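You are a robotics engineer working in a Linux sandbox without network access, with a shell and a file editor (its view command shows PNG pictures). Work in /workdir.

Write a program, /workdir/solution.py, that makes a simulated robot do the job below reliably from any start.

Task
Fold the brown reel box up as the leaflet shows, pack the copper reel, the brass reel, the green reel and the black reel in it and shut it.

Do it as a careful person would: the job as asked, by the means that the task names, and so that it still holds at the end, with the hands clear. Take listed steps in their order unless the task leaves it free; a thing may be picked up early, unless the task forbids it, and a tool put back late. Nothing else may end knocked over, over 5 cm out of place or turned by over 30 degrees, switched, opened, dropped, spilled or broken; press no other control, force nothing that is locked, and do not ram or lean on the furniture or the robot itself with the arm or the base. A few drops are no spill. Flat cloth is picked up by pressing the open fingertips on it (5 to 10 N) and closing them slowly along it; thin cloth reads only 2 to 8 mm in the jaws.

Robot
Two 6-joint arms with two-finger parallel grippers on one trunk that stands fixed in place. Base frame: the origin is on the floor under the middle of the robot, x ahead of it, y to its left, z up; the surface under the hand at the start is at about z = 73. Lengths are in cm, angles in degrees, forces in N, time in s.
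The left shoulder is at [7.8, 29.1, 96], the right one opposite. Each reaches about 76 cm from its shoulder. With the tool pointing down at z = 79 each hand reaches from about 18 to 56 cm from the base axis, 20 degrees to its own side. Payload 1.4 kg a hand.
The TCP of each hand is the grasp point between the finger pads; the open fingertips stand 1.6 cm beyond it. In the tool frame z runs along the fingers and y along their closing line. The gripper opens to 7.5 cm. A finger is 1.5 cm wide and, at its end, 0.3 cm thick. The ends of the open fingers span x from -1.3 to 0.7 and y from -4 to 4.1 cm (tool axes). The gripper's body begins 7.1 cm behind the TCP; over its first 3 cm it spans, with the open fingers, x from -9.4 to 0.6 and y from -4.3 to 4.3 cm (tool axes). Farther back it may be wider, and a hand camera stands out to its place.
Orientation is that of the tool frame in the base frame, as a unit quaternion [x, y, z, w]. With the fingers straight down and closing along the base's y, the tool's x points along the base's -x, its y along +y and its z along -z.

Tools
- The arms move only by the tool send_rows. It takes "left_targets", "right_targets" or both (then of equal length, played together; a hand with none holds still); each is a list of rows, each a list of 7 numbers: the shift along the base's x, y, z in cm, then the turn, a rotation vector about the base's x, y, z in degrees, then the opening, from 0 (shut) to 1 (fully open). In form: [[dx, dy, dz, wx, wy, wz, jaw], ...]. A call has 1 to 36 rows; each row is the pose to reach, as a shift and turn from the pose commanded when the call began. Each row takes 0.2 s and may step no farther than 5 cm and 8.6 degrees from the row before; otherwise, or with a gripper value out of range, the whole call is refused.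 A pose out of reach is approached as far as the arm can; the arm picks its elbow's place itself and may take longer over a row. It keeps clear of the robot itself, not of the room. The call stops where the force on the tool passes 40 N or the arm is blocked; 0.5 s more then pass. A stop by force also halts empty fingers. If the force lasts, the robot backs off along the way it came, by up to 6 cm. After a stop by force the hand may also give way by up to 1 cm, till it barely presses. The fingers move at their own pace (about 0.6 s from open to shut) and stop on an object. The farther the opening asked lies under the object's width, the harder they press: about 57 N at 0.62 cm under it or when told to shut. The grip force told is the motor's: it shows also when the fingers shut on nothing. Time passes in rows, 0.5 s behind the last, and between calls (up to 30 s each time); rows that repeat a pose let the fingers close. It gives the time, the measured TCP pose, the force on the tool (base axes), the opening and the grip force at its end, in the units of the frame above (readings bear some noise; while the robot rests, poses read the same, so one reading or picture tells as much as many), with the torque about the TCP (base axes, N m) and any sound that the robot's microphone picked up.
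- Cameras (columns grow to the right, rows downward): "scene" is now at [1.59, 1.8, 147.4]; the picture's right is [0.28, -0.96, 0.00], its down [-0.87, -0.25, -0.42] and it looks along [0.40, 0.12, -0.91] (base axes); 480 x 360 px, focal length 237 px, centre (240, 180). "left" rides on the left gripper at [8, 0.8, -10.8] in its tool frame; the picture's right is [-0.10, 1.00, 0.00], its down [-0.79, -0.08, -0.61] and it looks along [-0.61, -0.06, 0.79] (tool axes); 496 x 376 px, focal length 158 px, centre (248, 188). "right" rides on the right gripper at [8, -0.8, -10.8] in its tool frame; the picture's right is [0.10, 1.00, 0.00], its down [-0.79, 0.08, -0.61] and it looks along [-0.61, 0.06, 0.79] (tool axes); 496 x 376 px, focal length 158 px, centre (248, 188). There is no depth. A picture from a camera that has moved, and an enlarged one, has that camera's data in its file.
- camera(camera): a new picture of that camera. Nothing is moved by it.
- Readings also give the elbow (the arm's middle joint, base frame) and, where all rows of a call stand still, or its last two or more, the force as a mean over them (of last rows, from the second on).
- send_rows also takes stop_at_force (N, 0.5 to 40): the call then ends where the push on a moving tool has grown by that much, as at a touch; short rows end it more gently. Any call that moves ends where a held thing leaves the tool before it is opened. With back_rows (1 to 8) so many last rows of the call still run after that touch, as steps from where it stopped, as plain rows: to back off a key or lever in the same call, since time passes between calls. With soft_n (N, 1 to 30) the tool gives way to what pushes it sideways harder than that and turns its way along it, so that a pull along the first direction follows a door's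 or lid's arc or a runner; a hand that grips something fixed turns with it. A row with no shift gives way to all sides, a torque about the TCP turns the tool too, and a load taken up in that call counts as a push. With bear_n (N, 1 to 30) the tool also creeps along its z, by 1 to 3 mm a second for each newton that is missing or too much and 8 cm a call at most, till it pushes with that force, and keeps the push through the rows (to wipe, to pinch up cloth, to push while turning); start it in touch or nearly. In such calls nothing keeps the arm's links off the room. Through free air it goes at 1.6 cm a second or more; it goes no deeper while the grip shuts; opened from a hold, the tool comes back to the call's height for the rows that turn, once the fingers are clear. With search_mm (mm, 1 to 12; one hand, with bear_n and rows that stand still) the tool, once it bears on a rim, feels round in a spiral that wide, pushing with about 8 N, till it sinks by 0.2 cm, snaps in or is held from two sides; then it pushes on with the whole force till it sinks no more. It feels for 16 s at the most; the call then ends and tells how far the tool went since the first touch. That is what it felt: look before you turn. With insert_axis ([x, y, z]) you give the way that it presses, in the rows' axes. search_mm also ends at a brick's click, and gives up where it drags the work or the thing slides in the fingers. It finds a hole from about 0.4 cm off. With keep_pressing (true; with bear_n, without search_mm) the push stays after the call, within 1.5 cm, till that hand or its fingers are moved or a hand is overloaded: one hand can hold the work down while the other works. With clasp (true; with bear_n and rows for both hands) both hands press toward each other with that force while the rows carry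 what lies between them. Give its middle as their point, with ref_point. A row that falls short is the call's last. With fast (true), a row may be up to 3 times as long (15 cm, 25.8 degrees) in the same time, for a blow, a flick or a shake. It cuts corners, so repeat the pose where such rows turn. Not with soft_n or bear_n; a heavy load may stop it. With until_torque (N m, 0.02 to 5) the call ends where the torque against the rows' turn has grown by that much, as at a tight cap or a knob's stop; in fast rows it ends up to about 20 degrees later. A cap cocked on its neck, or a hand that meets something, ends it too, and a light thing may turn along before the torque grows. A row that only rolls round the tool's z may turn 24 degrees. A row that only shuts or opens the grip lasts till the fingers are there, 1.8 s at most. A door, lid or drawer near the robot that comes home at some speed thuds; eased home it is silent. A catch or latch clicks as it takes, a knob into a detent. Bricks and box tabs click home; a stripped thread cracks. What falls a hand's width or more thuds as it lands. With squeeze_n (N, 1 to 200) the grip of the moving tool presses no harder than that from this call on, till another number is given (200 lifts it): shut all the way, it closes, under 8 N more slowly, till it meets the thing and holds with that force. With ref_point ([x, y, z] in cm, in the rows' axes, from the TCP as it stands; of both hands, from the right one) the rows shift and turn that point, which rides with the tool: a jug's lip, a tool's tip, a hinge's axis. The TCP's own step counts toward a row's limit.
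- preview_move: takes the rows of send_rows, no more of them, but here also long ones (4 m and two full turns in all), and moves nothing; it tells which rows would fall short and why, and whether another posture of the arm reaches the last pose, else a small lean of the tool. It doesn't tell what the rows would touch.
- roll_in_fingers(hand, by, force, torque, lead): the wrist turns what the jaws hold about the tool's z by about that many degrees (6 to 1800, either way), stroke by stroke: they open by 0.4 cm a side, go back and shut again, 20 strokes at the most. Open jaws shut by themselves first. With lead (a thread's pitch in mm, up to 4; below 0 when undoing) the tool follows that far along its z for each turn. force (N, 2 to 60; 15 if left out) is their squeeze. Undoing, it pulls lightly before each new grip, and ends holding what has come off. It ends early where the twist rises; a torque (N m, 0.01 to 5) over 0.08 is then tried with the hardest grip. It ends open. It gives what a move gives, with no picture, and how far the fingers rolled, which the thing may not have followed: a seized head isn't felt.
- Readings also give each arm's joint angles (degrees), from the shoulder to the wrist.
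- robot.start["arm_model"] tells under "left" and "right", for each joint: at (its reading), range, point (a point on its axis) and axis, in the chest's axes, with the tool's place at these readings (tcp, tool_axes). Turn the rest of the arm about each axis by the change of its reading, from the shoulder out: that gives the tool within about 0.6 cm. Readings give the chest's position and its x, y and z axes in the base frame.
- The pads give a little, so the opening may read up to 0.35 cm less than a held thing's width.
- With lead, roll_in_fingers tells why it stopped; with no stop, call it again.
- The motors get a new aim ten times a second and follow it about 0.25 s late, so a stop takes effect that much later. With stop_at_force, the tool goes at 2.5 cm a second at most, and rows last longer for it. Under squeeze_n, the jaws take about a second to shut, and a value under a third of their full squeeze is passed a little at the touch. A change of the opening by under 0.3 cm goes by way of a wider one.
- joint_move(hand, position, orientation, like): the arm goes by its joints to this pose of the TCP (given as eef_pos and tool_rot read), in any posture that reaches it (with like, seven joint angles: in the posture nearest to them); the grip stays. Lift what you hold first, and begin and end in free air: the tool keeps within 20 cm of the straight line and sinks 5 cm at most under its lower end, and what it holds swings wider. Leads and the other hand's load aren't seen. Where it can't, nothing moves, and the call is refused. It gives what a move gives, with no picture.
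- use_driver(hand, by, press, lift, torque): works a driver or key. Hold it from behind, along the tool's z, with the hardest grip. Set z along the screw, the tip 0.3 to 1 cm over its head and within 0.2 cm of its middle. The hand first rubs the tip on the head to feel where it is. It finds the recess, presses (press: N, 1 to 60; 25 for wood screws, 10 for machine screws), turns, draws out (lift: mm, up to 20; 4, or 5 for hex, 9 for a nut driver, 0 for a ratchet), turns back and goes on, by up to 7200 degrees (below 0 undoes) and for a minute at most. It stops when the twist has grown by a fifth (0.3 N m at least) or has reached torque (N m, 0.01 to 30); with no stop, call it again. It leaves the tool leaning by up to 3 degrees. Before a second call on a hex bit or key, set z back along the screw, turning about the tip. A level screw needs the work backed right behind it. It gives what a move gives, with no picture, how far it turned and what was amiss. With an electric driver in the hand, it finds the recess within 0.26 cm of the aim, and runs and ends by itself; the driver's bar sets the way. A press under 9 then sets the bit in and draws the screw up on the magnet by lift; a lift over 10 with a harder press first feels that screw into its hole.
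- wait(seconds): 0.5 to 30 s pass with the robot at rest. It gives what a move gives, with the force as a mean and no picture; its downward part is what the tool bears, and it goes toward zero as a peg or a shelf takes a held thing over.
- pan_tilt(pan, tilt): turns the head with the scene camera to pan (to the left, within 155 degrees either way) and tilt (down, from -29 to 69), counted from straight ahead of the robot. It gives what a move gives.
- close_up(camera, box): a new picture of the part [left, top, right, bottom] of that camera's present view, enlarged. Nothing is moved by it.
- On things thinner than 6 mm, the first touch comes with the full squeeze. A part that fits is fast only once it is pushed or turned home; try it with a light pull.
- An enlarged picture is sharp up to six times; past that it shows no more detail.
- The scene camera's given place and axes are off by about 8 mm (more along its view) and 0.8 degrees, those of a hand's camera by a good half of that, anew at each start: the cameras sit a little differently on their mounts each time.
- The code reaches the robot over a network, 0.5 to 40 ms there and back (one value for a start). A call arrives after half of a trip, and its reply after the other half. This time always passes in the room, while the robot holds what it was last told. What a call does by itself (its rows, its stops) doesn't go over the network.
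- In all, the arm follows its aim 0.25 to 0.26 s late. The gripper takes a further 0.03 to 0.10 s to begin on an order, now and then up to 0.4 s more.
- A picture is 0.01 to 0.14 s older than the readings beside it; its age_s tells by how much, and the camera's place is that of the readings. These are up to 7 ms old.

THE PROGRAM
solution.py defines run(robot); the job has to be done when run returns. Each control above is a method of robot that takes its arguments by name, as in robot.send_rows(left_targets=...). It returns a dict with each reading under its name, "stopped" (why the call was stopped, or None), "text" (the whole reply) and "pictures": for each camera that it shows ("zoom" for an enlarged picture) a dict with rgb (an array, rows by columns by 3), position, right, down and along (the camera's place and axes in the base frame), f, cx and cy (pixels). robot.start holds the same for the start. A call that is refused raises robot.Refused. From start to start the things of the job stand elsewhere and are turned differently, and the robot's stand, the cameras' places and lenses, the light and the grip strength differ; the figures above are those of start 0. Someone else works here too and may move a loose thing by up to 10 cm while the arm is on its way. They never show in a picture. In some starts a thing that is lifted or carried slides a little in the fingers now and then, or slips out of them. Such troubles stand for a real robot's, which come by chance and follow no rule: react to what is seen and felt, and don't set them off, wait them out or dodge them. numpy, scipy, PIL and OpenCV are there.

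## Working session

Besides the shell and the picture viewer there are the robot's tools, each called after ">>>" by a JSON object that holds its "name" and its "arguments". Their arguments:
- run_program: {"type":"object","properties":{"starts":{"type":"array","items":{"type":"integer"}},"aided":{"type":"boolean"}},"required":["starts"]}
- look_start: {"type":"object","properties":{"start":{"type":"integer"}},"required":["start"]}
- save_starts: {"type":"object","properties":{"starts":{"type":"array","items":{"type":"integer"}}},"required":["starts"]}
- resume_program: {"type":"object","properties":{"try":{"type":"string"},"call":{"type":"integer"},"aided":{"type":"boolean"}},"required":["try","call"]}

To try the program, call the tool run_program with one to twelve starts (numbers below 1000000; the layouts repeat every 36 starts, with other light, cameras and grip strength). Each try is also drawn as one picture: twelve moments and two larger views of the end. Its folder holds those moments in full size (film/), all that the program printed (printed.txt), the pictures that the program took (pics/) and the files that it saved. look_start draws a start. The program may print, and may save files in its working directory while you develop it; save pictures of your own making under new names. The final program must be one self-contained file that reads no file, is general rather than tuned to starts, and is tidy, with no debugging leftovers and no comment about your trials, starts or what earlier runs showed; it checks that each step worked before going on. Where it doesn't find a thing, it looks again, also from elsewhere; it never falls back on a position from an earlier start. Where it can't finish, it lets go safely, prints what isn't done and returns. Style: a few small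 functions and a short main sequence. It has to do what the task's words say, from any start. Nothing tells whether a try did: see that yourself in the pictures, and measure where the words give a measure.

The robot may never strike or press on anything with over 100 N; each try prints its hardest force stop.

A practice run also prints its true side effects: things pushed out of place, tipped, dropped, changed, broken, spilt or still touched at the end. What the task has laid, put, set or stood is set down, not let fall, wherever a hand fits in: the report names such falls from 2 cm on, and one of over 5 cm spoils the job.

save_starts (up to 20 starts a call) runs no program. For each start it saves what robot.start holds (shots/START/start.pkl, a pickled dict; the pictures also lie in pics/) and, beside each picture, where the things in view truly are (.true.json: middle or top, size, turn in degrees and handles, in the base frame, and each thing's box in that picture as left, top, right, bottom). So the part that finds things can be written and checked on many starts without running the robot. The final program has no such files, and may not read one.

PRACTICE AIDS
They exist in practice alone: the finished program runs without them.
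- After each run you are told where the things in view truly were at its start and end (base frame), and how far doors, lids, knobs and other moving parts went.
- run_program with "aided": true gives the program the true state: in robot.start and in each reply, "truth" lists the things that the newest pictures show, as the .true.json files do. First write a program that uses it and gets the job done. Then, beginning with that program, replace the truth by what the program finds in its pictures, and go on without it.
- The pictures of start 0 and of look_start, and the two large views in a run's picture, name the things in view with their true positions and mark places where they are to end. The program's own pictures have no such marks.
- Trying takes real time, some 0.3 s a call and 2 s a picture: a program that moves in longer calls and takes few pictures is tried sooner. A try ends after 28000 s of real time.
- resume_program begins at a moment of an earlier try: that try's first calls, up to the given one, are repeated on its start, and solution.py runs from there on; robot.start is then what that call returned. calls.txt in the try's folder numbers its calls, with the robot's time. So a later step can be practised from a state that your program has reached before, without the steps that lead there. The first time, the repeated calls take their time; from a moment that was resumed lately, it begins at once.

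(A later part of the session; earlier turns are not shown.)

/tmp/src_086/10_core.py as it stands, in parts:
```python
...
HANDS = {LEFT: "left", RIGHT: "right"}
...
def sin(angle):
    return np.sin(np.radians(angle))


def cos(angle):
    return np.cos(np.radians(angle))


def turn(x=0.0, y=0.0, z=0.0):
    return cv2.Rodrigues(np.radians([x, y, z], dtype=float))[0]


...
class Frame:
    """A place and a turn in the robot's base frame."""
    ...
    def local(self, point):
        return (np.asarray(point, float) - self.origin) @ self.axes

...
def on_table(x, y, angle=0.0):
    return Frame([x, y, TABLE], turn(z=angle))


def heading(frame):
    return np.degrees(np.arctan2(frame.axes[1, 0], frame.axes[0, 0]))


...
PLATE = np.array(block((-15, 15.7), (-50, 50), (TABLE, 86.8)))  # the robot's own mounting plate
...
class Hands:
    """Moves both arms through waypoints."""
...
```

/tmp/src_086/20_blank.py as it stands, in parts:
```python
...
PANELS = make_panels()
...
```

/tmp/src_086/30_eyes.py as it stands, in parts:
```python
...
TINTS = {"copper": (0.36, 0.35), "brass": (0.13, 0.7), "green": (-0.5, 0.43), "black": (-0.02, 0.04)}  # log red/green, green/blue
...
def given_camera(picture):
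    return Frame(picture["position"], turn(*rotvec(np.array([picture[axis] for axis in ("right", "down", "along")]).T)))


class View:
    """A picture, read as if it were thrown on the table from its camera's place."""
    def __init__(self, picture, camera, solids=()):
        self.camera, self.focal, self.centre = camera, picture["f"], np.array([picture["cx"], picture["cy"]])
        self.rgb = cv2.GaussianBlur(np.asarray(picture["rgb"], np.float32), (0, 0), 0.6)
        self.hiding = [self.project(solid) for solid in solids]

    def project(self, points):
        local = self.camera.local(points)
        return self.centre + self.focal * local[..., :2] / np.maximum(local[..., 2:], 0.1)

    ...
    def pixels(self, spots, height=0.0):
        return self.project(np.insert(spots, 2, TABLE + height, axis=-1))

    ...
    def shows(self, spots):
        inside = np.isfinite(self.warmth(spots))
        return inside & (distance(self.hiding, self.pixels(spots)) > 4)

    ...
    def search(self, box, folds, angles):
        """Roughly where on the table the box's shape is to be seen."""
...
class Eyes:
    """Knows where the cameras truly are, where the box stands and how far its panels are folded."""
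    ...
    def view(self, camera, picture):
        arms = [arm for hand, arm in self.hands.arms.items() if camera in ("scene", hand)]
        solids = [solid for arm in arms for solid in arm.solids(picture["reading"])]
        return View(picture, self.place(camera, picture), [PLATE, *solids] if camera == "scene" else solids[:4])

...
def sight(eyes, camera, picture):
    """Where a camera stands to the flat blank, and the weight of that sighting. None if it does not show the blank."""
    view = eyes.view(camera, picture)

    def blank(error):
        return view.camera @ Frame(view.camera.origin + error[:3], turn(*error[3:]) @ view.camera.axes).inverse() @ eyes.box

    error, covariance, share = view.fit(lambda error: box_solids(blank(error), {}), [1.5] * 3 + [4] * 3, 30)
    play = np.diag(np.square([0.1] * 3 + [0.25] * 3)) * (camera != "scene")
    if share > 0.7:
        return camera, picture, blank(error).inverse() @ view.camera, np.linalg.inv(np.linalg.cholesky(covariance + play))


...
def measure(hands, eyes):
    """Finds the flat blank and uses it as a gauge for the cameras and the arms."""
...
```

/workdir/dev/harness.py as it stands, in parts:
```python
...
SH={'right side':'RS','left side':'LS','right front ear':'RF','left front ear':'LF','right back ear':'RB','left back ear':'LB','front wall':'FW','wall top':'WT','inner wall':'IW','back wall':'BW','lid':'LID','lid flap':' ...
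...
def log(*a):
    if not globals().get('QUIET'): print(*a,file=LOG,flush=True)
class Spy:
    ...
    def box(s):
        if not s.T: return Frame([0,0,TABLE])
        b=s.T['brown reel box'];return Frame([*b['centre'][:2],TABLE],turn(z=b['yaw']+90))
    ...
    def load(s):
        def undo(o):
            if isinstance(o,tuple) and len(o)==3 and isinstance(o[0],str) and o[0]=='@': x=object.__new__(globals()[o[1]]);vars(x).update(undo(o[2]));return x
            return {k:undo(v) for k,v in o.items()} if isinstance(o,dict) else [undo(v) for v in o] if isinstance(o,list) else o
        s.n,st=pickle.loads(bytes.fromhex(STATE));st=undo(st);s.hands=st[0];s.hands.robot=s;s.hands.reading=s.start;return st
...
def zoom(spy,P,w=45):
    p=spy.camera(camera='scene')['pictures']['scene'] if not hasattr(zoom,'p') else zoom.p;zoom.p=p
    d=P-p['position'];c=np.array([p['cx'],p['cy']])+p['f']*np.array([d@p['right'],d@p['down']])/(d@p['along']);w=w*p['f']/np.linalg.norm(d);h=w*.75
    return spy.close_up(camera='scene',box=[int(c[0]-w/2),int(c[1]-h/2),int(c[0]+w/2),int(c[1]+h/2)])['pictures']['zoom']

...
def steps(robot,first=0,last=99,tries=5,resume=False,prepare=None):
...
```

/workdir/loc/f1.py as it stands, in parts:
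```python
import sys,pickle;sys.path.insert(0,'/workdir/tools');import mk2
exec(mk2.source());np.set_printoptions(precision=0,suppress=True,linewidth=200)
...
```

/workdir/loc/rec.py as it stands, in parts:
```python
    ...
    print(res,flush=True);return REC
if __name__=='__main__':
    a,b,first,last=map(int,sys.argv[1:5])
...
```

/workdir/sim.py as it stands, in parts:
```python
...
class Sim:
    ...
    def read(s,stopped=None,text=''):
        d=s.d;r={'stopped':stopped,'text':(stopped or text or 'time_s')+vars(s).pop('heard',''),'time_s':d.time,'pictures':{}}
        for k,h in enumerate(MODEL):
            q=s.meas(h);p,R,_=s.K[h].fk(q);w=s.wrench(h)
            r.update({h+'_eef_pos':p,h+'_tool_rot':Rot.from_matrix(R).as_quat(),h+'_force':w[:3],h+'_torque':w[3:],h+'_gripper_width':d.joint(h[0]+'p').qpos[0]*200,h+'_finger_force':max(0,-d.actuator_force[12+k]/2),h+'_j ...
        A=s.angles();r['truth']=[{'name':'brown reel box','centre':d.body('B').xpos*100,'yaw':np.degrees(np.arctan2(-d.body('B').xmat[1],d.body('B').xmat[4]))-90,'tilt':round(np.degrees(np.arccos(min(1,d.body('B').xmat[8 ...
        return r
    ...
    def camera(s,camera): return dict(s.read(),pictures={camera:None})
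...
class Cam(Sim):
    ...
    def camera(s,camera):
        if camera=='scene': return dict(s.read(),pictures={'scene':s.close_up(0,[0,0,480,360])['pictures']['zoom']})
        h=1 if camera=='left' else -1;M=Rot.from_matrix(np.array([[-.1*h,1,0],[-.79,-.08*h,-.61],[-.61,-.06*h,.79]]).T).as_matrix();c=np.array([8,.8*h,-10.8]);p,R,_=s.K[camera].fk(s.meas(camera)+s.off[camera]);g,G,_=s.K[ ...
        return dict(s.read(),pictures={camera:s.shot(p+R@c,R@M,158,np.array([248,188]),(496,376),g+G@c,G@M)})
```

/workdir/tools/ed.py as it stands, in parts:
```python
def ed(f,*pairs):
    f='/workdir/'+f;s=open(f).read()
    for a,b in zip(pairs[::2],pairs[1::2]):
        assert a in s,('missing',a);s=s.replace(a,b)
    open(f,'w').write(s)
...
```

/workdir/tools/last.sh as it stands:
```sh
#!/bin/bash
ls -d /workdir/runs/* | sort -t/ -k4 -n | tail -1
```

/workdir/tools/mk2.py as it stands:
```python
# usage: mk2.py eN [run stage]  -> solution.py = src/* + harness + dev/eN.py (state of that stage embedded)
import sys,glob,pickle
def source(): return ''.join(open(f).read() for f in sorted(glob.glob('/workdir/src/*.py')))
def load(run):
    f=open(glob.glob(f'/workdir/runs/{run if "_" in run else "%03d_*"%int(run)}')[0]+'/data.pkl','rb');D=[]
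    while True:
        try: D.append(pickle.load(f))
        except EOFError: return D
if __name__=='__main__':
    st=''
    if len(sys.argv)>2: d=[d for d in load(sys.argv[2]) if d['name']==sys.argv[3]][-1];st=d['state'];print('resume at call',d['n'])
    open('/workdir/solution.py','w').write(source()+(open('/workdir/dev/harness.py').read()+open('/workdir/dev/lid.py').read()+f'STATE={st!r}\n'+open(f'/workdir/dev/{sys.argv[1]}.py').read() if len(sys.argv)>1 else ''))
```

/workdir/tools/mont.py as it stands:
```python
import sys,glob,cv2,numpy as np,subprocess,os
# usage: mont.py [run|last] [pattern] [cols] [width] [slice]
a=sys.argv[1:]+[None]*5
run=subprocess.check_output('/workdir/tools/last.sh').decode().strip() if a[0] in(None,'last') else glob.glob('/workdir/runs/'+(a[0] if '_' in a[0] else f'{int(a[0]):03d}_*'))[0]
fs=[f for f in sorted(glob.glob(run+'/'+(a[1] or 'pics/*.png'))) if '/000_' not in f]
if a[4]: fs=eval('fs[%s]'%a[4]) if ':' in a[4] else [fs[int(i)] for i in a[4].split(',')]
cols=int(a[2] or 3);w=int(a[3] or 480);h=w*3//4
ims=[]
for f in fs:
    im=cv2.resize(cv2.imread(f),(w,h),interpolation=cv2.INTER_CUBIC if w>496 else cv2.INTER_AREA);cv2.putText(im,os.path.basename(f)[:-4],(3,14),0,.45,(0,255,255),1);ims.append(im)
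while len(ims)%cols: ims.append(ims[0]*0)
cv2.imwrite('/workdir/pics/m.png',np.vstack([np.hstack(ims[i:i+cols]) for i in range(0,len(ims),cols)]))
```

View /workdir/pics/m.png

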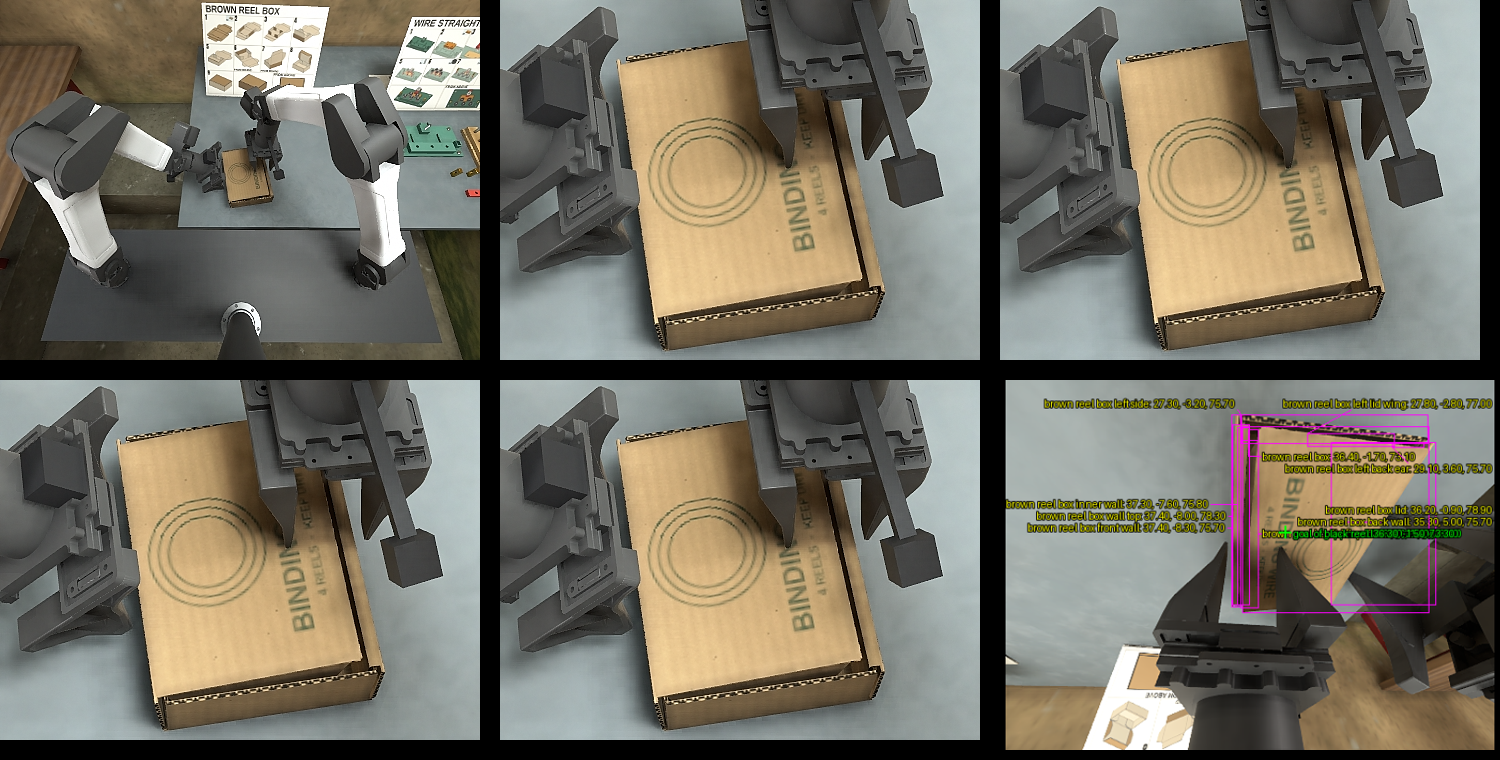

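```bash
cd /workdir && cat > loc/p1.py <<'E'
import glob,re,numpy as np
P={"co": (-2.3, -4.2), "br": (2.6, 4.2), "gr": (2.6, -1.9), "bl": (-2.3, 1.9)}
E={k:[] for k in P}
for f in sorted(glob.glob('/workdir/runs/0[5-8]*/log.txt')):
    L=open(f).read().split('\n');i=[n for n,l in enumerate(L) if l.startswith('== 15')]
    if not i: continue
    L=L[:i[0]];r=[l for l in L if l.startswith('   reels')][-1];s=[l for l in L if l.startswith('   see')][-1]
    if ' err ' in s:
        b=[m for l in L for m in re.findall(r'box\(([-\d.]+),([-\d.]+),[-\d.]+;([-\d.]+)',l)][-1];a='T'
    else: b=re.findall(r' at ([-\d.]+),([-\d.]+),([-\d.]+)',s)[0];a='-'
    x,y,t=map(float,b);t=np.radians(t);R=np.array([[np.cos(t),np.sin(t)],[-np.sin(t),np.cos(t)]]);o=''
    for n,px,py in re.findall(r'(\w\w)\(([-\d.]+),([-\d.]+),',r):
        e=R@[float(px)-x,float(py)-y]-P[n];E[n].append(e);o+=' %s %5.1f %5.1f'%(n,*e)
    print(f[14:-8].ljust(16),a,o)
for k,v in E.items(): print(k,np.mean(v,0).round(2),np.std(v,0).round(2))
E
python3 loc/p1.py; grep -h "hand sees" runs/08*/log.txt | head -40 | cut -c13-70 | paste - - - ; sed -n 228,256p runs/086_start365/calls.txt | paste - - - -
```

```text
051_start48      T  co   0.2  -0.6 br   0.4   0.2 gr   0.1  -0.4 bl   0.5   0.3
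051_start52      T  co  -0.1  -0.2 br   0.4   0.3 gr   0.3   0.1 bl   0.1   0.6
051_start56      T  co  -0.3  -0.8 br   0.1   0.2 gr   0.5  -0.8 bl   0.0   0.1
051_start65      T  co  -0.1  -0.3 br   0.4   0.1 gr   0.7  -0.3 bl   0.2   0.4
051_start70      T  co  -0.1  -0.2 br   0.1   0.2 gr   0.4  -0.3 bl  -0.1   0.5
052_start40      T  co   0.3   0.0 br   0.1   0.3 gr  -0.1  -0.1 bl   0.4   0.4
052_start42      T  co   0.3  -0.1 br  -0.0   0.4 gr   0.4   0.2 bl  -0.0   0.5
055_start37      T  co  -0.3  -0.1 br   0.1   0.4 gr   0.5  -0.1 bl   0.3   0.4
055_start41      T  co   0.0  -0.3 br   0.4   0.2 gr   0.2  -0.4 bl   0.2   0.5
065_start39      T  co   0.1  -0.2 br   0.2   0.4 gr  -0.0  -0.1 bl   0.3   0.3
065_start43      T  co   0.1  -0.3 br   0.4   0.2 gr   0.4  -0.3 bl   0.1   0.5
065_start44      T  co   0.2  -0.3 br   0.2   0.1 gr   0.2  -0.3 bl  -0.0   0.5
065_start46      T  co   0.3  -0.2 br   0.0   0.5 gr   0.5  -0.0 bl   0.3   0.4
065_start47      T  co  -0.5  -0.0 br   0.1   0.6 gr   0.2  -0.1 bl   0.1   0.8
067_start50      T  co  -0.4  -0.4 br   0.1   0.4 gr   0.2  -0.3 bl   0.2   0.4
067_start51      T  co   0.0  -0.5 br   0.4   0.5 gr   0.3  -0.4 bl  -0.4   0.8
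067_start53      T  co   0.6  -0.7 br   0.3   0.2 gr   0.6  -0.4 bl   0.3   0.3
067_start54      T  co   0.5  -0.3 br   0.7   0.2 gr   0.4  -0.5 bl   0.5   0.5
067_start55      T  co   0.2  -0.2 br  -0.2   0.6 gr   0.1  -0.2 bl   0.2   0.7
067_start57      T  co   0.3  -0.7 br   0.0   0.4 gr   0.6  -0.3 bl   0.0   0.4
067_start74      T  co   0.5  -0.2 br  -0.1   0.4 gr   0.3  -0.0 bl   0.9   0.2
073_start85      -  co   0.0  -0.1 br   0.1   0.3 gr   0.1  -0.2 bl  -0.2   0.2
073_start92      -  co  -0.3  -0.7 br   0.0   0.3 gr   0.6  -0.8 bl   0.5   0.2
073_start94      -  co   0.4  -0.2 br   0.3   0.2 gr   0.3  -0.3 bl   0.0   0.5
073_start95      -  co   0.5  -0.3 br   0.4   0.3 gr   0.6  -0.0 bl   0.1   0.4
073_start96      -  co   0.2  -0.6 br   0.1   0.2 gr   0.3  -0.3 bl  -0.0   0.5
073_start97      -  co   0.2  -0.4 br  -0.1   0.4 gr  -0.5  -0.5 bl   0.2   0.3
073_start98      -  co   0.5  -0.6 br   0.2   0.4 gr   0.2  -0.3 bl   0.1   0.7
073_start99      -  co   0.4  -0.3 br   0.1   0.3 gr  -0.1  -0.2 bl   0.2   0.4
078_start100     -  co   0.1  -0.4 br   0.4   0.4 gr   0.2  -0.5 bl   0.1   0.3
078_start102     -  co   0.7  -0.2 br  -0.0   0.2 gr  -0.2  -0.3 bl   0.1   0.3
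078_start103     -  co   0.0  -0.5 br  -0.1   0.5 gr  -0.2  -0.4 bl   0.3   0.4
078_start104     -  co  -0.6  -0.4 br   0.1   0.4 gr   0.1  -0.5 bl   0.2   0.5
078_start105     -  co   0.3  -0.7 br   0.4   0.4 gr   0.1  -0.4 bl   0.4   0.6
078_start107     -  co   0.5  -0.3 br   0.2   0.3 gr   0.2  -0.2 bl   0.3   0.2
080_start123456  -  co   0.1  -0.4 br   0.4   0.2 gr   0.2  -0.3 bl   0.3   0.5
080_start271828  -  co  -0.3  -0.3 br   0.2   0.3 gr  -0.0  -0.6 bl  -0.1   0.2
080_start31415   -  co   0.3  -0.3 br   0.2   0.3 gr   0.4  -0.2 bl  -0.1   0.0
080_start500012  -  co   0.2  -0.5 br   0.3   0.3 gr   0.1  -0.2 bl  -0.0   0.4
080_start777001  -  co   0.0  -0.2 br   0.5   0.2 gr   0.3  -0.1 bl  -0.0   0.7
080_start999999  -  co   0.1  -0.3 br   0.2   0.5 gr   0.0  -0.4 bl   0.5   0.6
co [ 0.13 -0.35] [0.31 0.19]
br [0.19 0.33] [0.19 0.13]
gr [ 0.23 -0.28] [0.25 0.21]
bl [0.17 0.43] [0.23 0.18]
 green 1.1 off 0.4	 black 2.0 off 0.3	 brass 2.8 off 0.2
 copper 2.1 off 0.3 green 0.6 off 8.3	 black 1.5 off 7.6 brass 2.4 off 0.3	 green 2.1 off 0.3
 black 2.1 off 0.4	 green 0.8 off 0.4	 black 1.0 off 0.3
 copper 1.0 off 0.4	 brass 1.9 off 0.2	 green 0.8 off 0.3
 black 1.1 off 0.3	 copper 1.4 off 0.3 green 2.3 off 10.8	 brass 2.5 off 0.2 copper 0.5 off 15.4
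 green 1.1 off 0.3	 black 5.2 off 0.2	 black 1.2 off 0.3
 copper 0.7 off 0.3	 brass 2.1 off 0.5	 green 0.9 off 0.3
 green 0.7 off 0.5	 black 1.6 off 0.2	 black 1.8 off 0.0
 brass 2.0 off 0.2	 copper 1.3 off 0.2	 brass 2.6 off 0.2
 green 1.2 off 0.2	 black 1.6 off 0.2	 green 3.0 off 0.0
 copper 1.6 off 0.5	 copper 0.6 off 11.6 brass 4.8 off 0.2	 green 2.5 off 0.2
 black 1.7 off 0.4		
228 428.8 s send_rows	229 428.8 s close_up	230 428.9 s close_up	231 430.4 s send_rows
232 430.4 s close_up	233 430.5 s close_up	234 432.0 s send_rows	235 432.1 s close_up
236 435.8 s send_rows	237 435.9 s camera	238 439.4 s send_rows	239 440.5 s send_rows
240 442.2 s send_rows	241 443.8 s send_rows	242 446.1 s send_rows	243 446.8 s joint_move
244 450.2 s send_rows	245 450.2 s close_up	246 450.3 s close_up	247 453.1 s send_rows
248 453.1 s camera	249 456.7 s send_rows	250 457.8 s send_rows	251 461.1 s send_rows
252 463.1 s send_rows	253 465.4 s send_rows	254 466.1 s joint_move	255 470.1 s send_rows
256 470.1 s close_up			
```

```bash
cd /workdir && python3 tools/mont.py 086_start365 'pics/2[3-6]*.png' 4 400 -12:
```

```text
(no output)
```

View /workdir/pics/m.png

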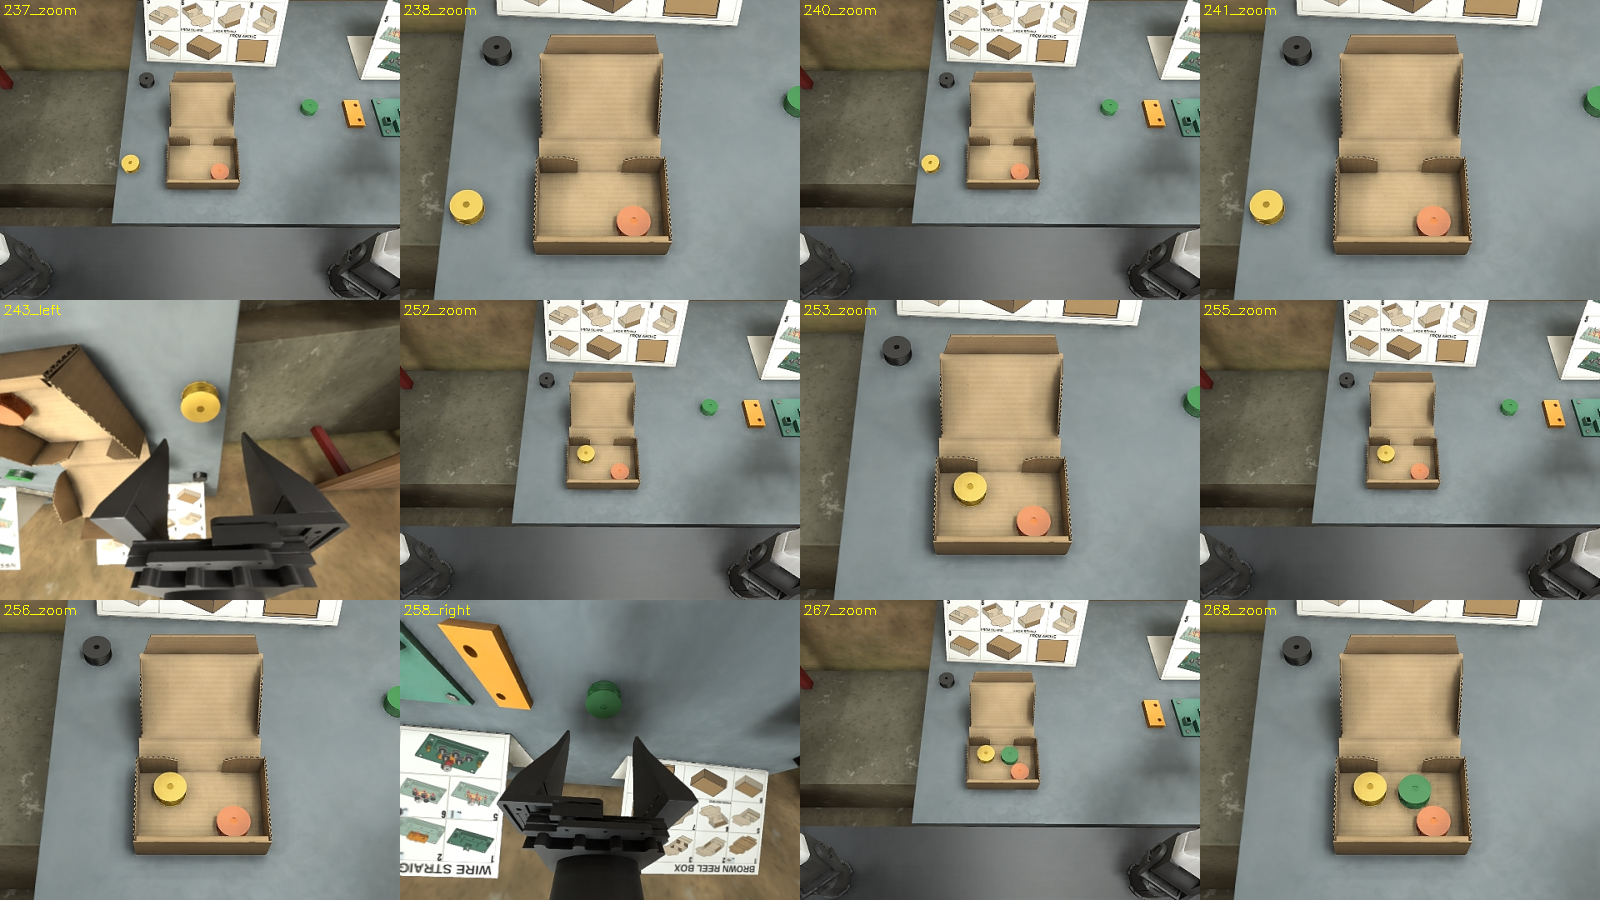

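```bash
cd /workdir && python3 tools/mont.py 086_start365 'pics/*.png' 3 440 -11:-5
```

```text
(no output)
```

View /workdir/pics/m.png

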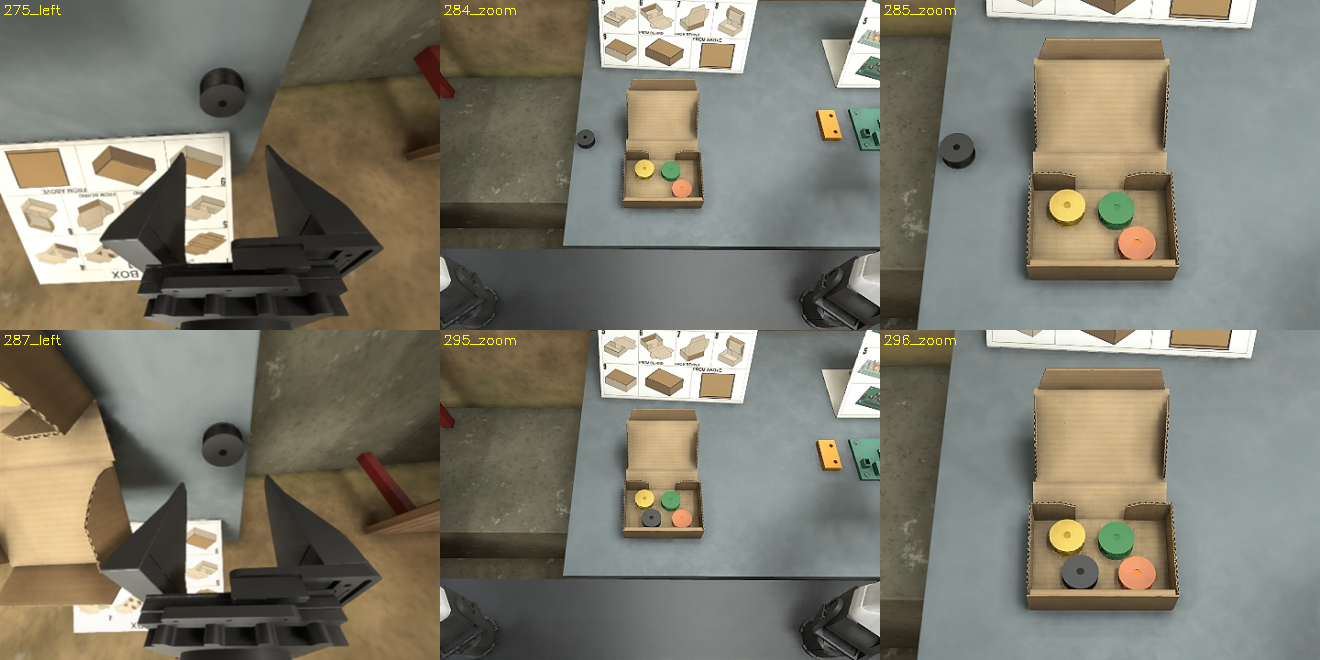

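```bash
cd /workdir && cat > dev/e1.py <<'E'
def run(robot):
    spy=Spy(robot);H=spy.hands=Hands(spy)
    zoom(spy,np.array([36,-2,78.]),30);spy.camera(camera='right');spy.camera(camera='left')
    print(' '.join(f"{v}={spy.T['brown reel box '+k]['now']:.1f}" for k,v in SH.items() if 'brown reel box '+k in spy.T))
    print({n:spy.box().local(spy.T[n+' reel']['centre']).round(2) for n in TINTS if n+' reel' in spy.T})
E
python3 tools/mk2.py e1
```

```text
(no output)
```

>>> {"name": "resume_program", "arguments": {"try": "086_start365", "call": 272, "aided": true}}

```text
start 365: the program ran to its end; ended at 507 s after 4 calls; force stops 0; side effects: reel box back is still touched; reel box lid is still touched; reel box flap is still touched; reel box roll is still touched; picture: runs/089_start365/film.png
truly, at the start (base frame, cm): brown reel box middle [41.9, -16.9, 73.1], turned -102.0 degrees; copper reel middle [39.0, -39.4, 74.0], turned 65.0 degrees; brown reel box inside top [42.1, -17.0, 73.3], turned -102.0 degrees; brass reel middle [40.5, 11.3, 74.0], turned -147.0 degrees; green reel middle [55.1, -35.7, 74.0], turned -66.0 degrees; black reel middle [65.2, 13.7, 74.0], turned -25.0 degrees; brown reel box right front ear middle [30.4, -26.5, 73.1], turned to -0.0 degrees (shut 90.0, open 0.0); brown reel box front wall middle [32.9, -15.0, 73.1], turned to -0.0 degrees (shut 90.0, open 0.0); brown reel box right side middle [39.5, -28.4, 73.1], turned to 0.0 degrees (shut 90.0, open 0.0); brown reel box wall top middle [30.0, -14.4, 73.1], turned to -0.0 degrees (shut 90.0, open 0.0); brown reel box inner wall middle [27.3, -13.8, 73.1], turned to -0.0 degrees (shut 90.0, open 0.0); brown reel box right back ear middle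 [48.5, -30.3, 73.1], turned to 0.0 degrees (shut 90.0, open 0.0); brown reel box back wall middle [50.9, -18.8, 73.1], turned to -0.0 degrees (shut 90.0, open 0.0); brown reel box left front ear middle [35.3, -3.6, 73.1], turned to -0.0 degrees (shut 90.0, open 0.0); brown reel box left side middle [44.3, -5.5, 73.1], turned to 0.0 degrees (shut 90.0, open 0.0); brown reel box right lid wing middle [57.5, -31.1, 73.1], turned to 0.0 degrees (shut 90.0, open 0.0)
truly, at the end (base frame, cm): brown reel box middle [36.3, -1.3, 73.1], turned 9.0 degrees; brown reel box lid flap middle [37.1, -6.5, 78.8], turned to 95.0 degrees (shut 90.0, open 0.0); brown reel box wall top middle [37.3, -7.5, 78.3], turned to 86.0 degrees (shut 90.0, open 0.0); brown reel box back wall middle [35.3, 5.5, 75.7], turned to 86.4 degrees (shut 90.0, open 0.0); brown reel box inner wall middle [37.2, -7.2, 75.8], turned to 93.2 degrees (shut 90.0, open 0.0); brown reel box front wall middle [37.3, -7.9, 75.7], turned to 89.5 degrees (shut 90.0, open 0.0); brown reel box lid middle [36.2, -0.3, 79.6], turned to 81.1 degrees (shut 90.0, open 0.0); brown reel box left back ear middle [29.1, 4.1, 75.7], turned to 89.3 degrees (shut 90.0, open 0.0); brown reel box left lid wing middle [27.8, -2.3, 77.8], turned to 92.6 degrees (shut 90.0, open 0.0); brown reel box right lid wing middle [44.7, 0.3, 77.8], turned to 96.3 degrees (shut 90.0, open 0.0); brown reel box left side middle [27.3, -2.6, 75.7], turned to 89.1 degrees (shut 90.0, open 0.0); brown reel box right side middle [45.4, 0.1, 75.7], turned to 89.1 degrees (shut 90.0, open 0.0); leaflet middle [82.2, -7.2, 86.3], turned -93.0 degrees
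truly, parts that move: brown reel box right front ear turns from 90 (shut) to 0 (open) degrees: -0 at the start, -15.5 to 140.2 on the way, 89.6 at the end; brown reel box front wall turns from 90 (shut) to 0 (open) degrees: -0 at the start, -0 to 90.3 on the way, 89.5 at the end; brown reel box right side turns from 90 (shut) to 0 (open) degrees: 0 at the start, 0 to 141.9 on the way, 89.1 at the end; brown reel box wall top turns from 90 (shut) to 0 (open) degrees: -0 at the start, -0 to 90.6 on the way, 86 at the end; brown reel box inner wall turns from 90 (shut) to 0 (open) degrees: -0 at the start, -0 to 109.4 on the way, 93.2 at the end; brown reel box right back ear turns from 90 (shut) to 0 (open) degrees: 0 at the start, -15.4 to 152.1 on the way, 89.3 at the end; brown reel box back wall turns from 90 (shut) to 0 (open) degrees: -0 at the start, -4.9 to 90.5 on the way, 86.4 at the end; brown reel box left front ear turns from 90 (shut) to 0 (open) degrees: -0 at the start, -19.2 to 142.7 on the way, 89.6 at the end
RS=89.1 LS=89.1 RF=89.6 LF=89.6 RB=89.3 LB=89.3 FW=89.5 WT=86.0 IW=93.2 BW=86.4 LID=81.1 FL=95.0 RW=96.3 LW=92.6
{'copper': array([-2.46, -4.67,  1.3 ]), 'brass': array([3.12, 4.37, 1.3 ]), 'green': array([ 2.68, -2.25,  1.3 ]), 'black': array([-3.14,  2.52,  1.3 ])}
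```

```bash
cd /workdir
cat > dev/e2.py <<'E'
_sight=sight;_fit=View.fit;FITS=[];PICS=[]
def fit(s,*a): r=_fit(s,*a);FITS.append(r);return r
View.fit=fit
def sight(eyes,camera,picture):
    r=_sight(eyes,camera,picture);log('  sight',camera,'%.2f'%FITS[-1][2],FITS[-1][0],eyes.box.origin[:2],'%.0f'%heading(eyes.box));return r
_take=Eyes.take
def take(s,camera,*a):
    p=_take(s,camera,*a);PICS.append((camera,{**p,'reading':{k:v for k,v in p['reading'].items() if k!='pictures'}}));return p
Eyes.take=take
def run(robot):
    print(steps(robot,last=1,tries=1),steps.misses)
    pickle.dump(dict(start={k:v for k,v in robot.start.items() if k!='pictures'},pics=PICS,T=steps.spy.T),open('measure.pkl','wb'))
E
python3 tools/mk2.py e2
```

```text
(no output)
```

>>> {"name": "run_program", "arguments": {"starts": [361], "aided": true}}

```text
start 361: the program ran to its end; ended at 32 s after 24 calls; force stops 0; side effects: none; picture: runs/090_start361/film.png
truly, at the start (base frame, cm): brown reel box middle [34.8, -6.3, 73.1], turned -92.0 degrees; copper reel middle [27.8, -29.1, 74.0], turned -62.0 degrees; brown reel box inside top [35.0, -6.3, 73.3], turned -92.0 degrees; brass reel middle [39.2, 15.6, 74.0], turned -68.0 degrees; green reel middle [38.9, -30.7, 74.0], turned -145.0 degrees; black reel middle [53.7, 18.6, 74.0], turned -95.0 degrees; brown reel box left side middle [35.1, 5.4, 73.1], turned to 0.0 degrees (shut 90.0, open 0.0); brown reel box left front ear middle [25.9, 5.7, 73.1], turned to -0.0 degrees (shut 90.0, open 0.0); brown reel box left back ear middle [44.3, 5.1, 73.1], turned to 0.0 degrees (shut 90.0, open 0.0); brown reel box front wall middle [25.6, -6.0, 73.1], turned to -0.0 degrees (shut 90.0, open 0.0); brown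 reel box wall top middle [22.7, -5.9, 73.1], turned to -0.0 degrees (shut 90.0, open 0.0); brown reel box right side middle [34.4, -18.0, 73.1], turned to 0.0 degrees (shut 90.0, open 0.0); brown reel box back wall middle [44.0, -6.6, 73.1], turned to -0.0 degrees (shut 90.0, open 0.0); brown reel box inner wall middle [19.8, -5.8, 73.1], turned to -0.0 degrees (shut 90.0, open 0.0); brown reel box right front ear middle [25.2, -17.7, 73.1], turned to -0.0 degrees (shut 90.0, open 0.0); brown reel box left lid wing middle [53.3, 3.7, 73.1], turned to 0.0 degrees (shut 90.0, open 0.0)
truly, at the end (base frame, cm): brown reel box middle [34.8, -6.3, 73.1], turned -92.0 degrees; copper reel middle [27.8, -29.1, 74.0], turned -62.0 degrees; brown reel box inside top [35.0, -6.3, 73.3], turned -92.0 degrees; brass reel middle [39.2, 15.6, 74.0], turned -68.0 degrees; green reel middle [38.9, -30.7, 74.0], turned -145.0 degrees; black reel middle [53.7, 18.6, 74.0], turned -95.0 degrees; brown reel box right front ear middle [25.2, -17.7, 73.1], turned to -0.0 degrees (shut 90.0, open 0.0); brown reel box right side middle [34.4, -18.0, 73.1], turned to 0.0 degrees (shut 90.0, open 0.0); brown reel box right back ear middle [43.6, -18.3, 73.1], turned to 0.0 degrees (shut 90.0, open 0.0); slide block middle [48.0, -43.5, 73.8], turned 0.0 degrees; brown reel box front wall middle [25.6, -6.0, 73.1], turned to -0.0 degrees (shut 90.0, open 0.0); brown reel box left front ear middle [25.9, 5.7, 73.1], turned to -0.0 degrees (shut 90.0, open 0.0); brown reel box wall top middle [22.7, -5.9, 73.1], turned to -0.0 degrees (shut 90.0, open 0.0); brown reel box left side middle [35.1, 5.4, 73.1], turned to 0.0 degrees (shut 90.0, open 0.0); brown reel box inner wall middle [19.8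, -5.8, 73.1], turned to -0.0 degrees (shut 90.0, open 0.0); brown reel box right lid wing middle [52.7, -17.5, 73.1], turned to 0.0 degrees (shut 90.0, open 0.0)
truly, parts that move: brown reel box left side turns from 90 (shut) to 0 (open) degrees: 0 at the start, 0 to 0 on the way, 0 at the end; brown reel box left front ear turns from 90 (shut) to 0 (open) degrees: -0 at the start, -0 to -0 on the way, -0 at the end; brown reel box left back ear turns from 90 (shut) to 0 (open) degrees: 0 at the start, 0 to 0 on the way, 0 at the end; brown reel box front wall turns from 90 (shut) to 0 (open) degrees: -0 at the start, -0 to -0 on the way, -0 at the end; brown reel box wall top turns from 90 (shut) to 0 (open) degrees: -0 at the start, -0 to -0 on the way, -0 at the end; brown reel box right side turns from 90 (shut) to 0 (open) degrees: 0 at the start, 0 to 0 on the way, 0 at the end; brown reel box back wall turns from 90 (shut) to 0 (open) degrees: -0 at the start, -0 to -0 on the way, -0 at the end; brown reel box inner wall turns from 90 (shut) to 0 (open) degrees: -0 at the start, -0 to -0 on the way, -0 at the end
False ['0:a camera does not show the b']
```

```bash
cd /workdir && cut -c1-170 runs/090*/log.txt
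```

```text
#3 withdraw t=4 box(34.8,-6.3,0.0;-2/0) |l e-0.2,0.4,-0.0 F2 w7.50 |r F2 w7.53 
   reels co(27.8,-29.1,0.0):1.7 br(39.2,15.6,0.0):1.9 gr(38.9,-30.7,0.0):1.7 bl(53.7,18.6,0.0):2.1
#6 measure t=8 |l F2 w7.50 |r e-0.3,-0.2,-0.4 F2 w7.53 
#9 measure t=10 |l F2 w7.50 |r F3 w7.53 
#12 measure t=14 |l F2 w7.50 |r F2 w7.53 
#15 measure t=16 |l e-0.2,0.1,-0.4 F1 w7.50 |r F2 w7.53 
#18 measure t=18 |l F3 w7.50 |r F2 w7.53 !!ik r [12, 20, 110, 57, 78, -116] 4/0.0 
  sight scene 0.65 [-5.51 -3.94 -2.65  1.6  -3.55  2.06] [37.  -7.5] 0
  sight 1 1.00 [ 2.04 -1.16  0.6   0.62  2.    3.27] [37.  -7.5] 0
  sight -1 0.98 [ 2.66 -0.86 -0.16  1.3  -1.63  0.34] [37.  -7.5] 0
  sight 1 0.99 [ 1.97 -0.63  1.04  0.21  3.15  2.91] [37.  -7.5] 0
  sight -1 1.00 [ 2.53 -0.78  0.07  0.65 -0.99  0.29] [37.  -7.5] 0
  sight 1 0.99 [ 1.78 -0.28  0.03  0.97  2.43  2.87] [37.  -7.5] 0
  sight -1 0.97 [ 2.34 -1.32 -0.66  2.37 -1.01  0.92] [37.  -7.5] 0
  sight 1 0.99 [ 1.9   0.04 -0.44  0.66  3.13  2.44] [37.  -7.5] 0
  sight -1 1.00 [ 2.49 -1.32 -0.18  1.46 -0.91  1.32] [37.  -7.5] 0
  sight 1 1.00 [1.9  0.35 0.09 1.45 2.88 3.41] [37.  -7.5] 0
  sight -1 0.99 [ 2.06 -1.62 -0.02  1.06 -1.26 -0.13] [37.  -7.5] 0
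!!! MISSED find the blank a camera does not show the blank
#21 withdraw t=24 |l F3 w7.50 
#22 withdraw t=29 |r F1 w7.53 !!ik r [11, 16, 101, 70, 78, -116] 5/0.0 
#23 withdraw t=31 |l F2 w7.50 
#24 withdraw t=32 |r F2 w7.53 
```

```bash
cd /workdir && cat > loc/p2.py <<'E'
import sys,pickle,glob;sys.path.insert(0,'/workdir/tools');import mk2
exec(mk2.source());np.set_printoptions(precision=2,suppress=True,linewidth=200)
class R:
    Refused=KeyError
    def __init__(s,D): s.start=D['start']
def setup(D):
    H=Hands(R(D));E=object.__new__(Eyes);E.hands=H;E.mounts={c:Frame([0,0,0]) for c in('scene',*HANDS)};E.box=on_table(40,0);E.folds=dict.fromkeys(PANELS,0)
    E.table=E.view(*D['pics'][0]);E.box=E.table.search(E.box,{},range(0,360,8));return H,E
if __name__=='__main__':
    D=pickle.load(open(glob.glob('/workdir/runs/090*/measure.pkl')[0],'rb'));H,E=setup(D)
    ims=[];_e=View.edges
    def edges(s,spots,steps,reach):
        e,f=_e(s,spots,steps,reach);im=np.ascontiguousarray(s.rgb[...,::-1].astype('u1'))
        for p,q,k in zip(s.pixels(spots),s.pixels(spots+steps*e[:,None]),f):
            cv2.circle(im,tuple(p.astype(int).tolist()),1,(255,0,0),-1)
            if k: cv2.circle(im,tuple(q.astype(int).tolist()),1,(0,0,255),-1)
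        ims.append(im[10:350,80:400]);print(reach,f.mean().round(2),np.percentile(abs(e[f]),[50,90]));return e,f
    View.edges=edges
    sight(E,*D['pics'][1])
    cv2.imwrite('/workdir/pics/m.png',cv2.resize(np.vstack([np.hstack(ims[:4]),np.hstack(ims[4:8])]),None,fx=1.2,fy=1.2))
E
python3 loc/p2.py
```

```text
30.0 0.98 [ 3.24 10.41]
20.0 0.98 [1.61 7.69]
14.0 0.99 [1.49 7.3 ]
9.0 0.98 [1.29 6.92]
6.0 0.93 [1.14 4.97]
4.0 0.9 [0.97 3.22]
3.0 0.85 [0.77 2.18]
3 0.85 [0.68 2.29]
```

View /workdir/pics/m.png

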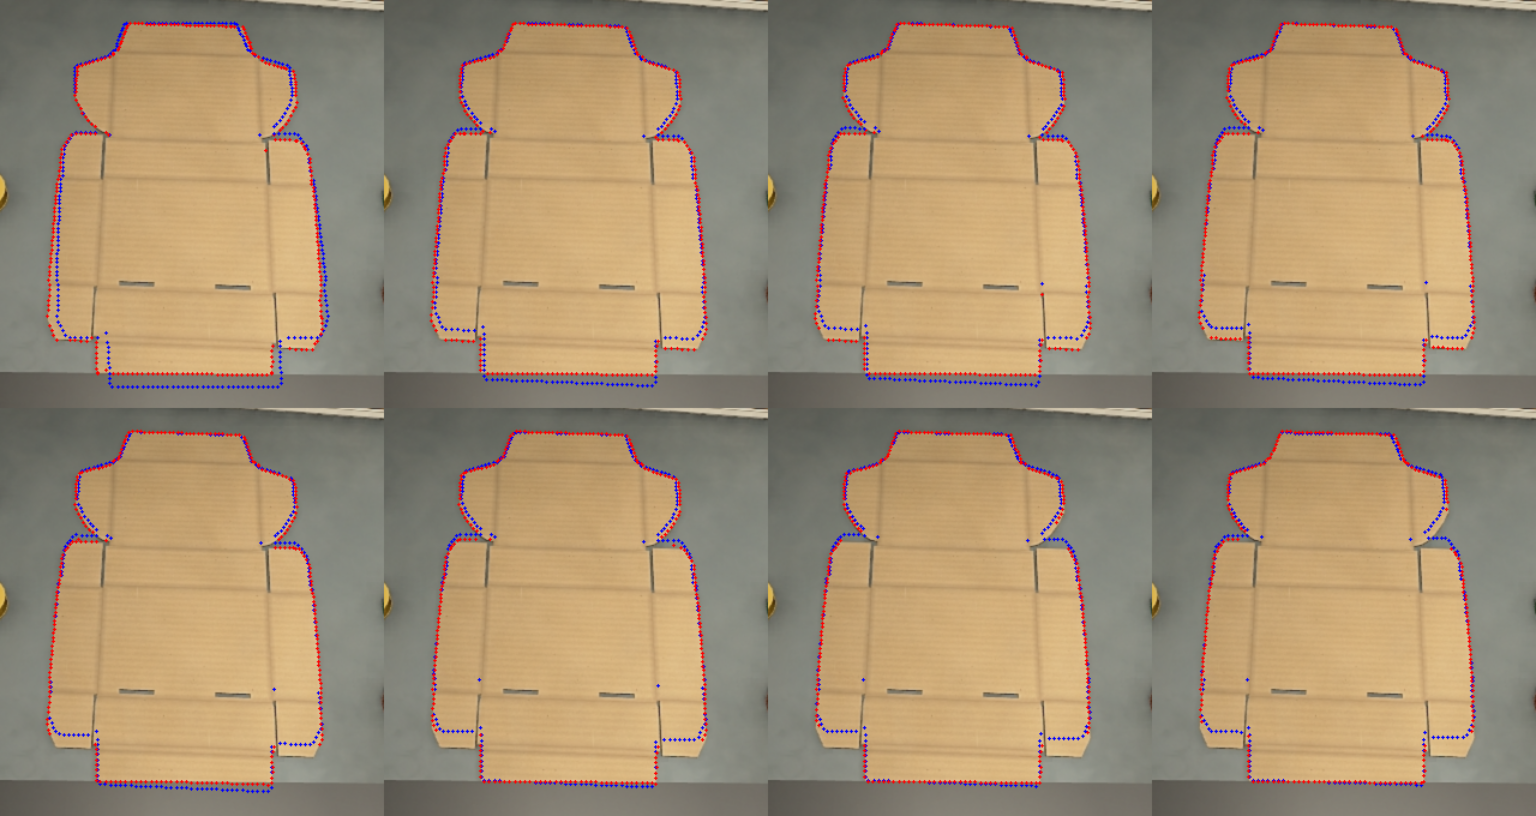

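```bash
cd /workdir && cat > loc/p3.py <<'E'
import sys,json,glob,os;sys.path.insert(0,'/workdir/tools');import mk2
exec(mk2.source());np.set_printoptions(precision=2,suppress=True,linewidth=200)
rng=np.random.default_rng(int(sys.argv[1]));seen=set();S=[];_fit=View.fit
def fit(s,*a): r=_fit(s,*a);fit.r=r;return r
View.fit=fit
def load(f): p=json.load(open(f[:-3]+'json'));p['rgb']=cv2.imread(f)[...,::-1];return p
class E:
    def view(s,c,p): return View(p,given_camera(p)@s.m,[PLATE])
for d in sorted(glob.glob('/workdir/runs/0[4-9]*')):
    st=d.split('_')[-1]
    if st in seen or int(d[14:17])<48 or not all(os.path.exists(d+'/pics/'+n) for n in('004_zoom.png','005_zoom.png','008_left.png')): continue
    seen.add(st);a,b=load(d+'/pics/004_zoom.png'),load(d+'/pics/005_zoom.png');e=E();o=[];P=[]
    for k in range(3):
        e.m=Frame(rng.normal(0,[.4,.4,.9])*(k>0),turn(*rng.normal(0,.45,3)*(k>0)));e.box=e.view(0,a).search(on_table(40,0),{},range(0,360,8));r=sight(e,'scene',b);o.append(fit.r[2])
        if r: P.append(r[2].origin)
    S+=o
    if min(o)<.93 or np.ptp(P,axis=0).max()>1.2: print(st,np.array(o),np.ptp(P,axis=0) if P else '')
print(len(S),np.percentile(S,[0,2,10,50]))
E
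timeout 280 python3 loc/p3.py 1 > /tmp/old.txt &
sleep 3
PYTHONPATH=tools python3 - <<'E'
from ed import *
ed('src/30_eyes.py','''        self.hiding = [self.project(solid) for solid in solids]
''','''        self.hiding, self.margin = [self.project(solid) for solid in solids], 4
''','''self.pixels(spots)) > 4)''','''self.pixels(spots)) > self.margin)''',
'''    view = eyes.view(camera, picture)

    def blank''','''    view = eyes.view(camera, picture)
    if camera == "scene":
        view.margin = view.focal * sin(3)  # what the robot hides is no better known than the camera's place

    def blank''')
E
timeout 280 python3 loc/p3.py 1 > /tmp/new.txt; wait; cat /tmp/old.txt; echo; cat /tmp/new.txt
```

```text
start12 [0.89 0.85 0.82] [0.07 0.01 0.04]
start48 [0.91 0.93 0.86] [0.08 0.01 0.06]
start49 [0.98 0.92 1.  ] [0.04 0.01 0.02]
start85 [1.   0.99 0.91] [0.03 0.06 0.03]
start102 [0.92 0.92 0.92] [0.05 0.03 0.03]
start123456 [0.92 0.92 0.91] [0.05 0.05 0.06]
start777001 [1.   1.   0.93] [0.01 0.02 0.  ]
start361 [0.65 0.66 0.66] 
177 [0.65 0.83 0.93 0.96]

start12 [0.95 0.94 0.92] [0.1  0.02 0.07]
177 [0.92 0.94 0.95 0.97]
```

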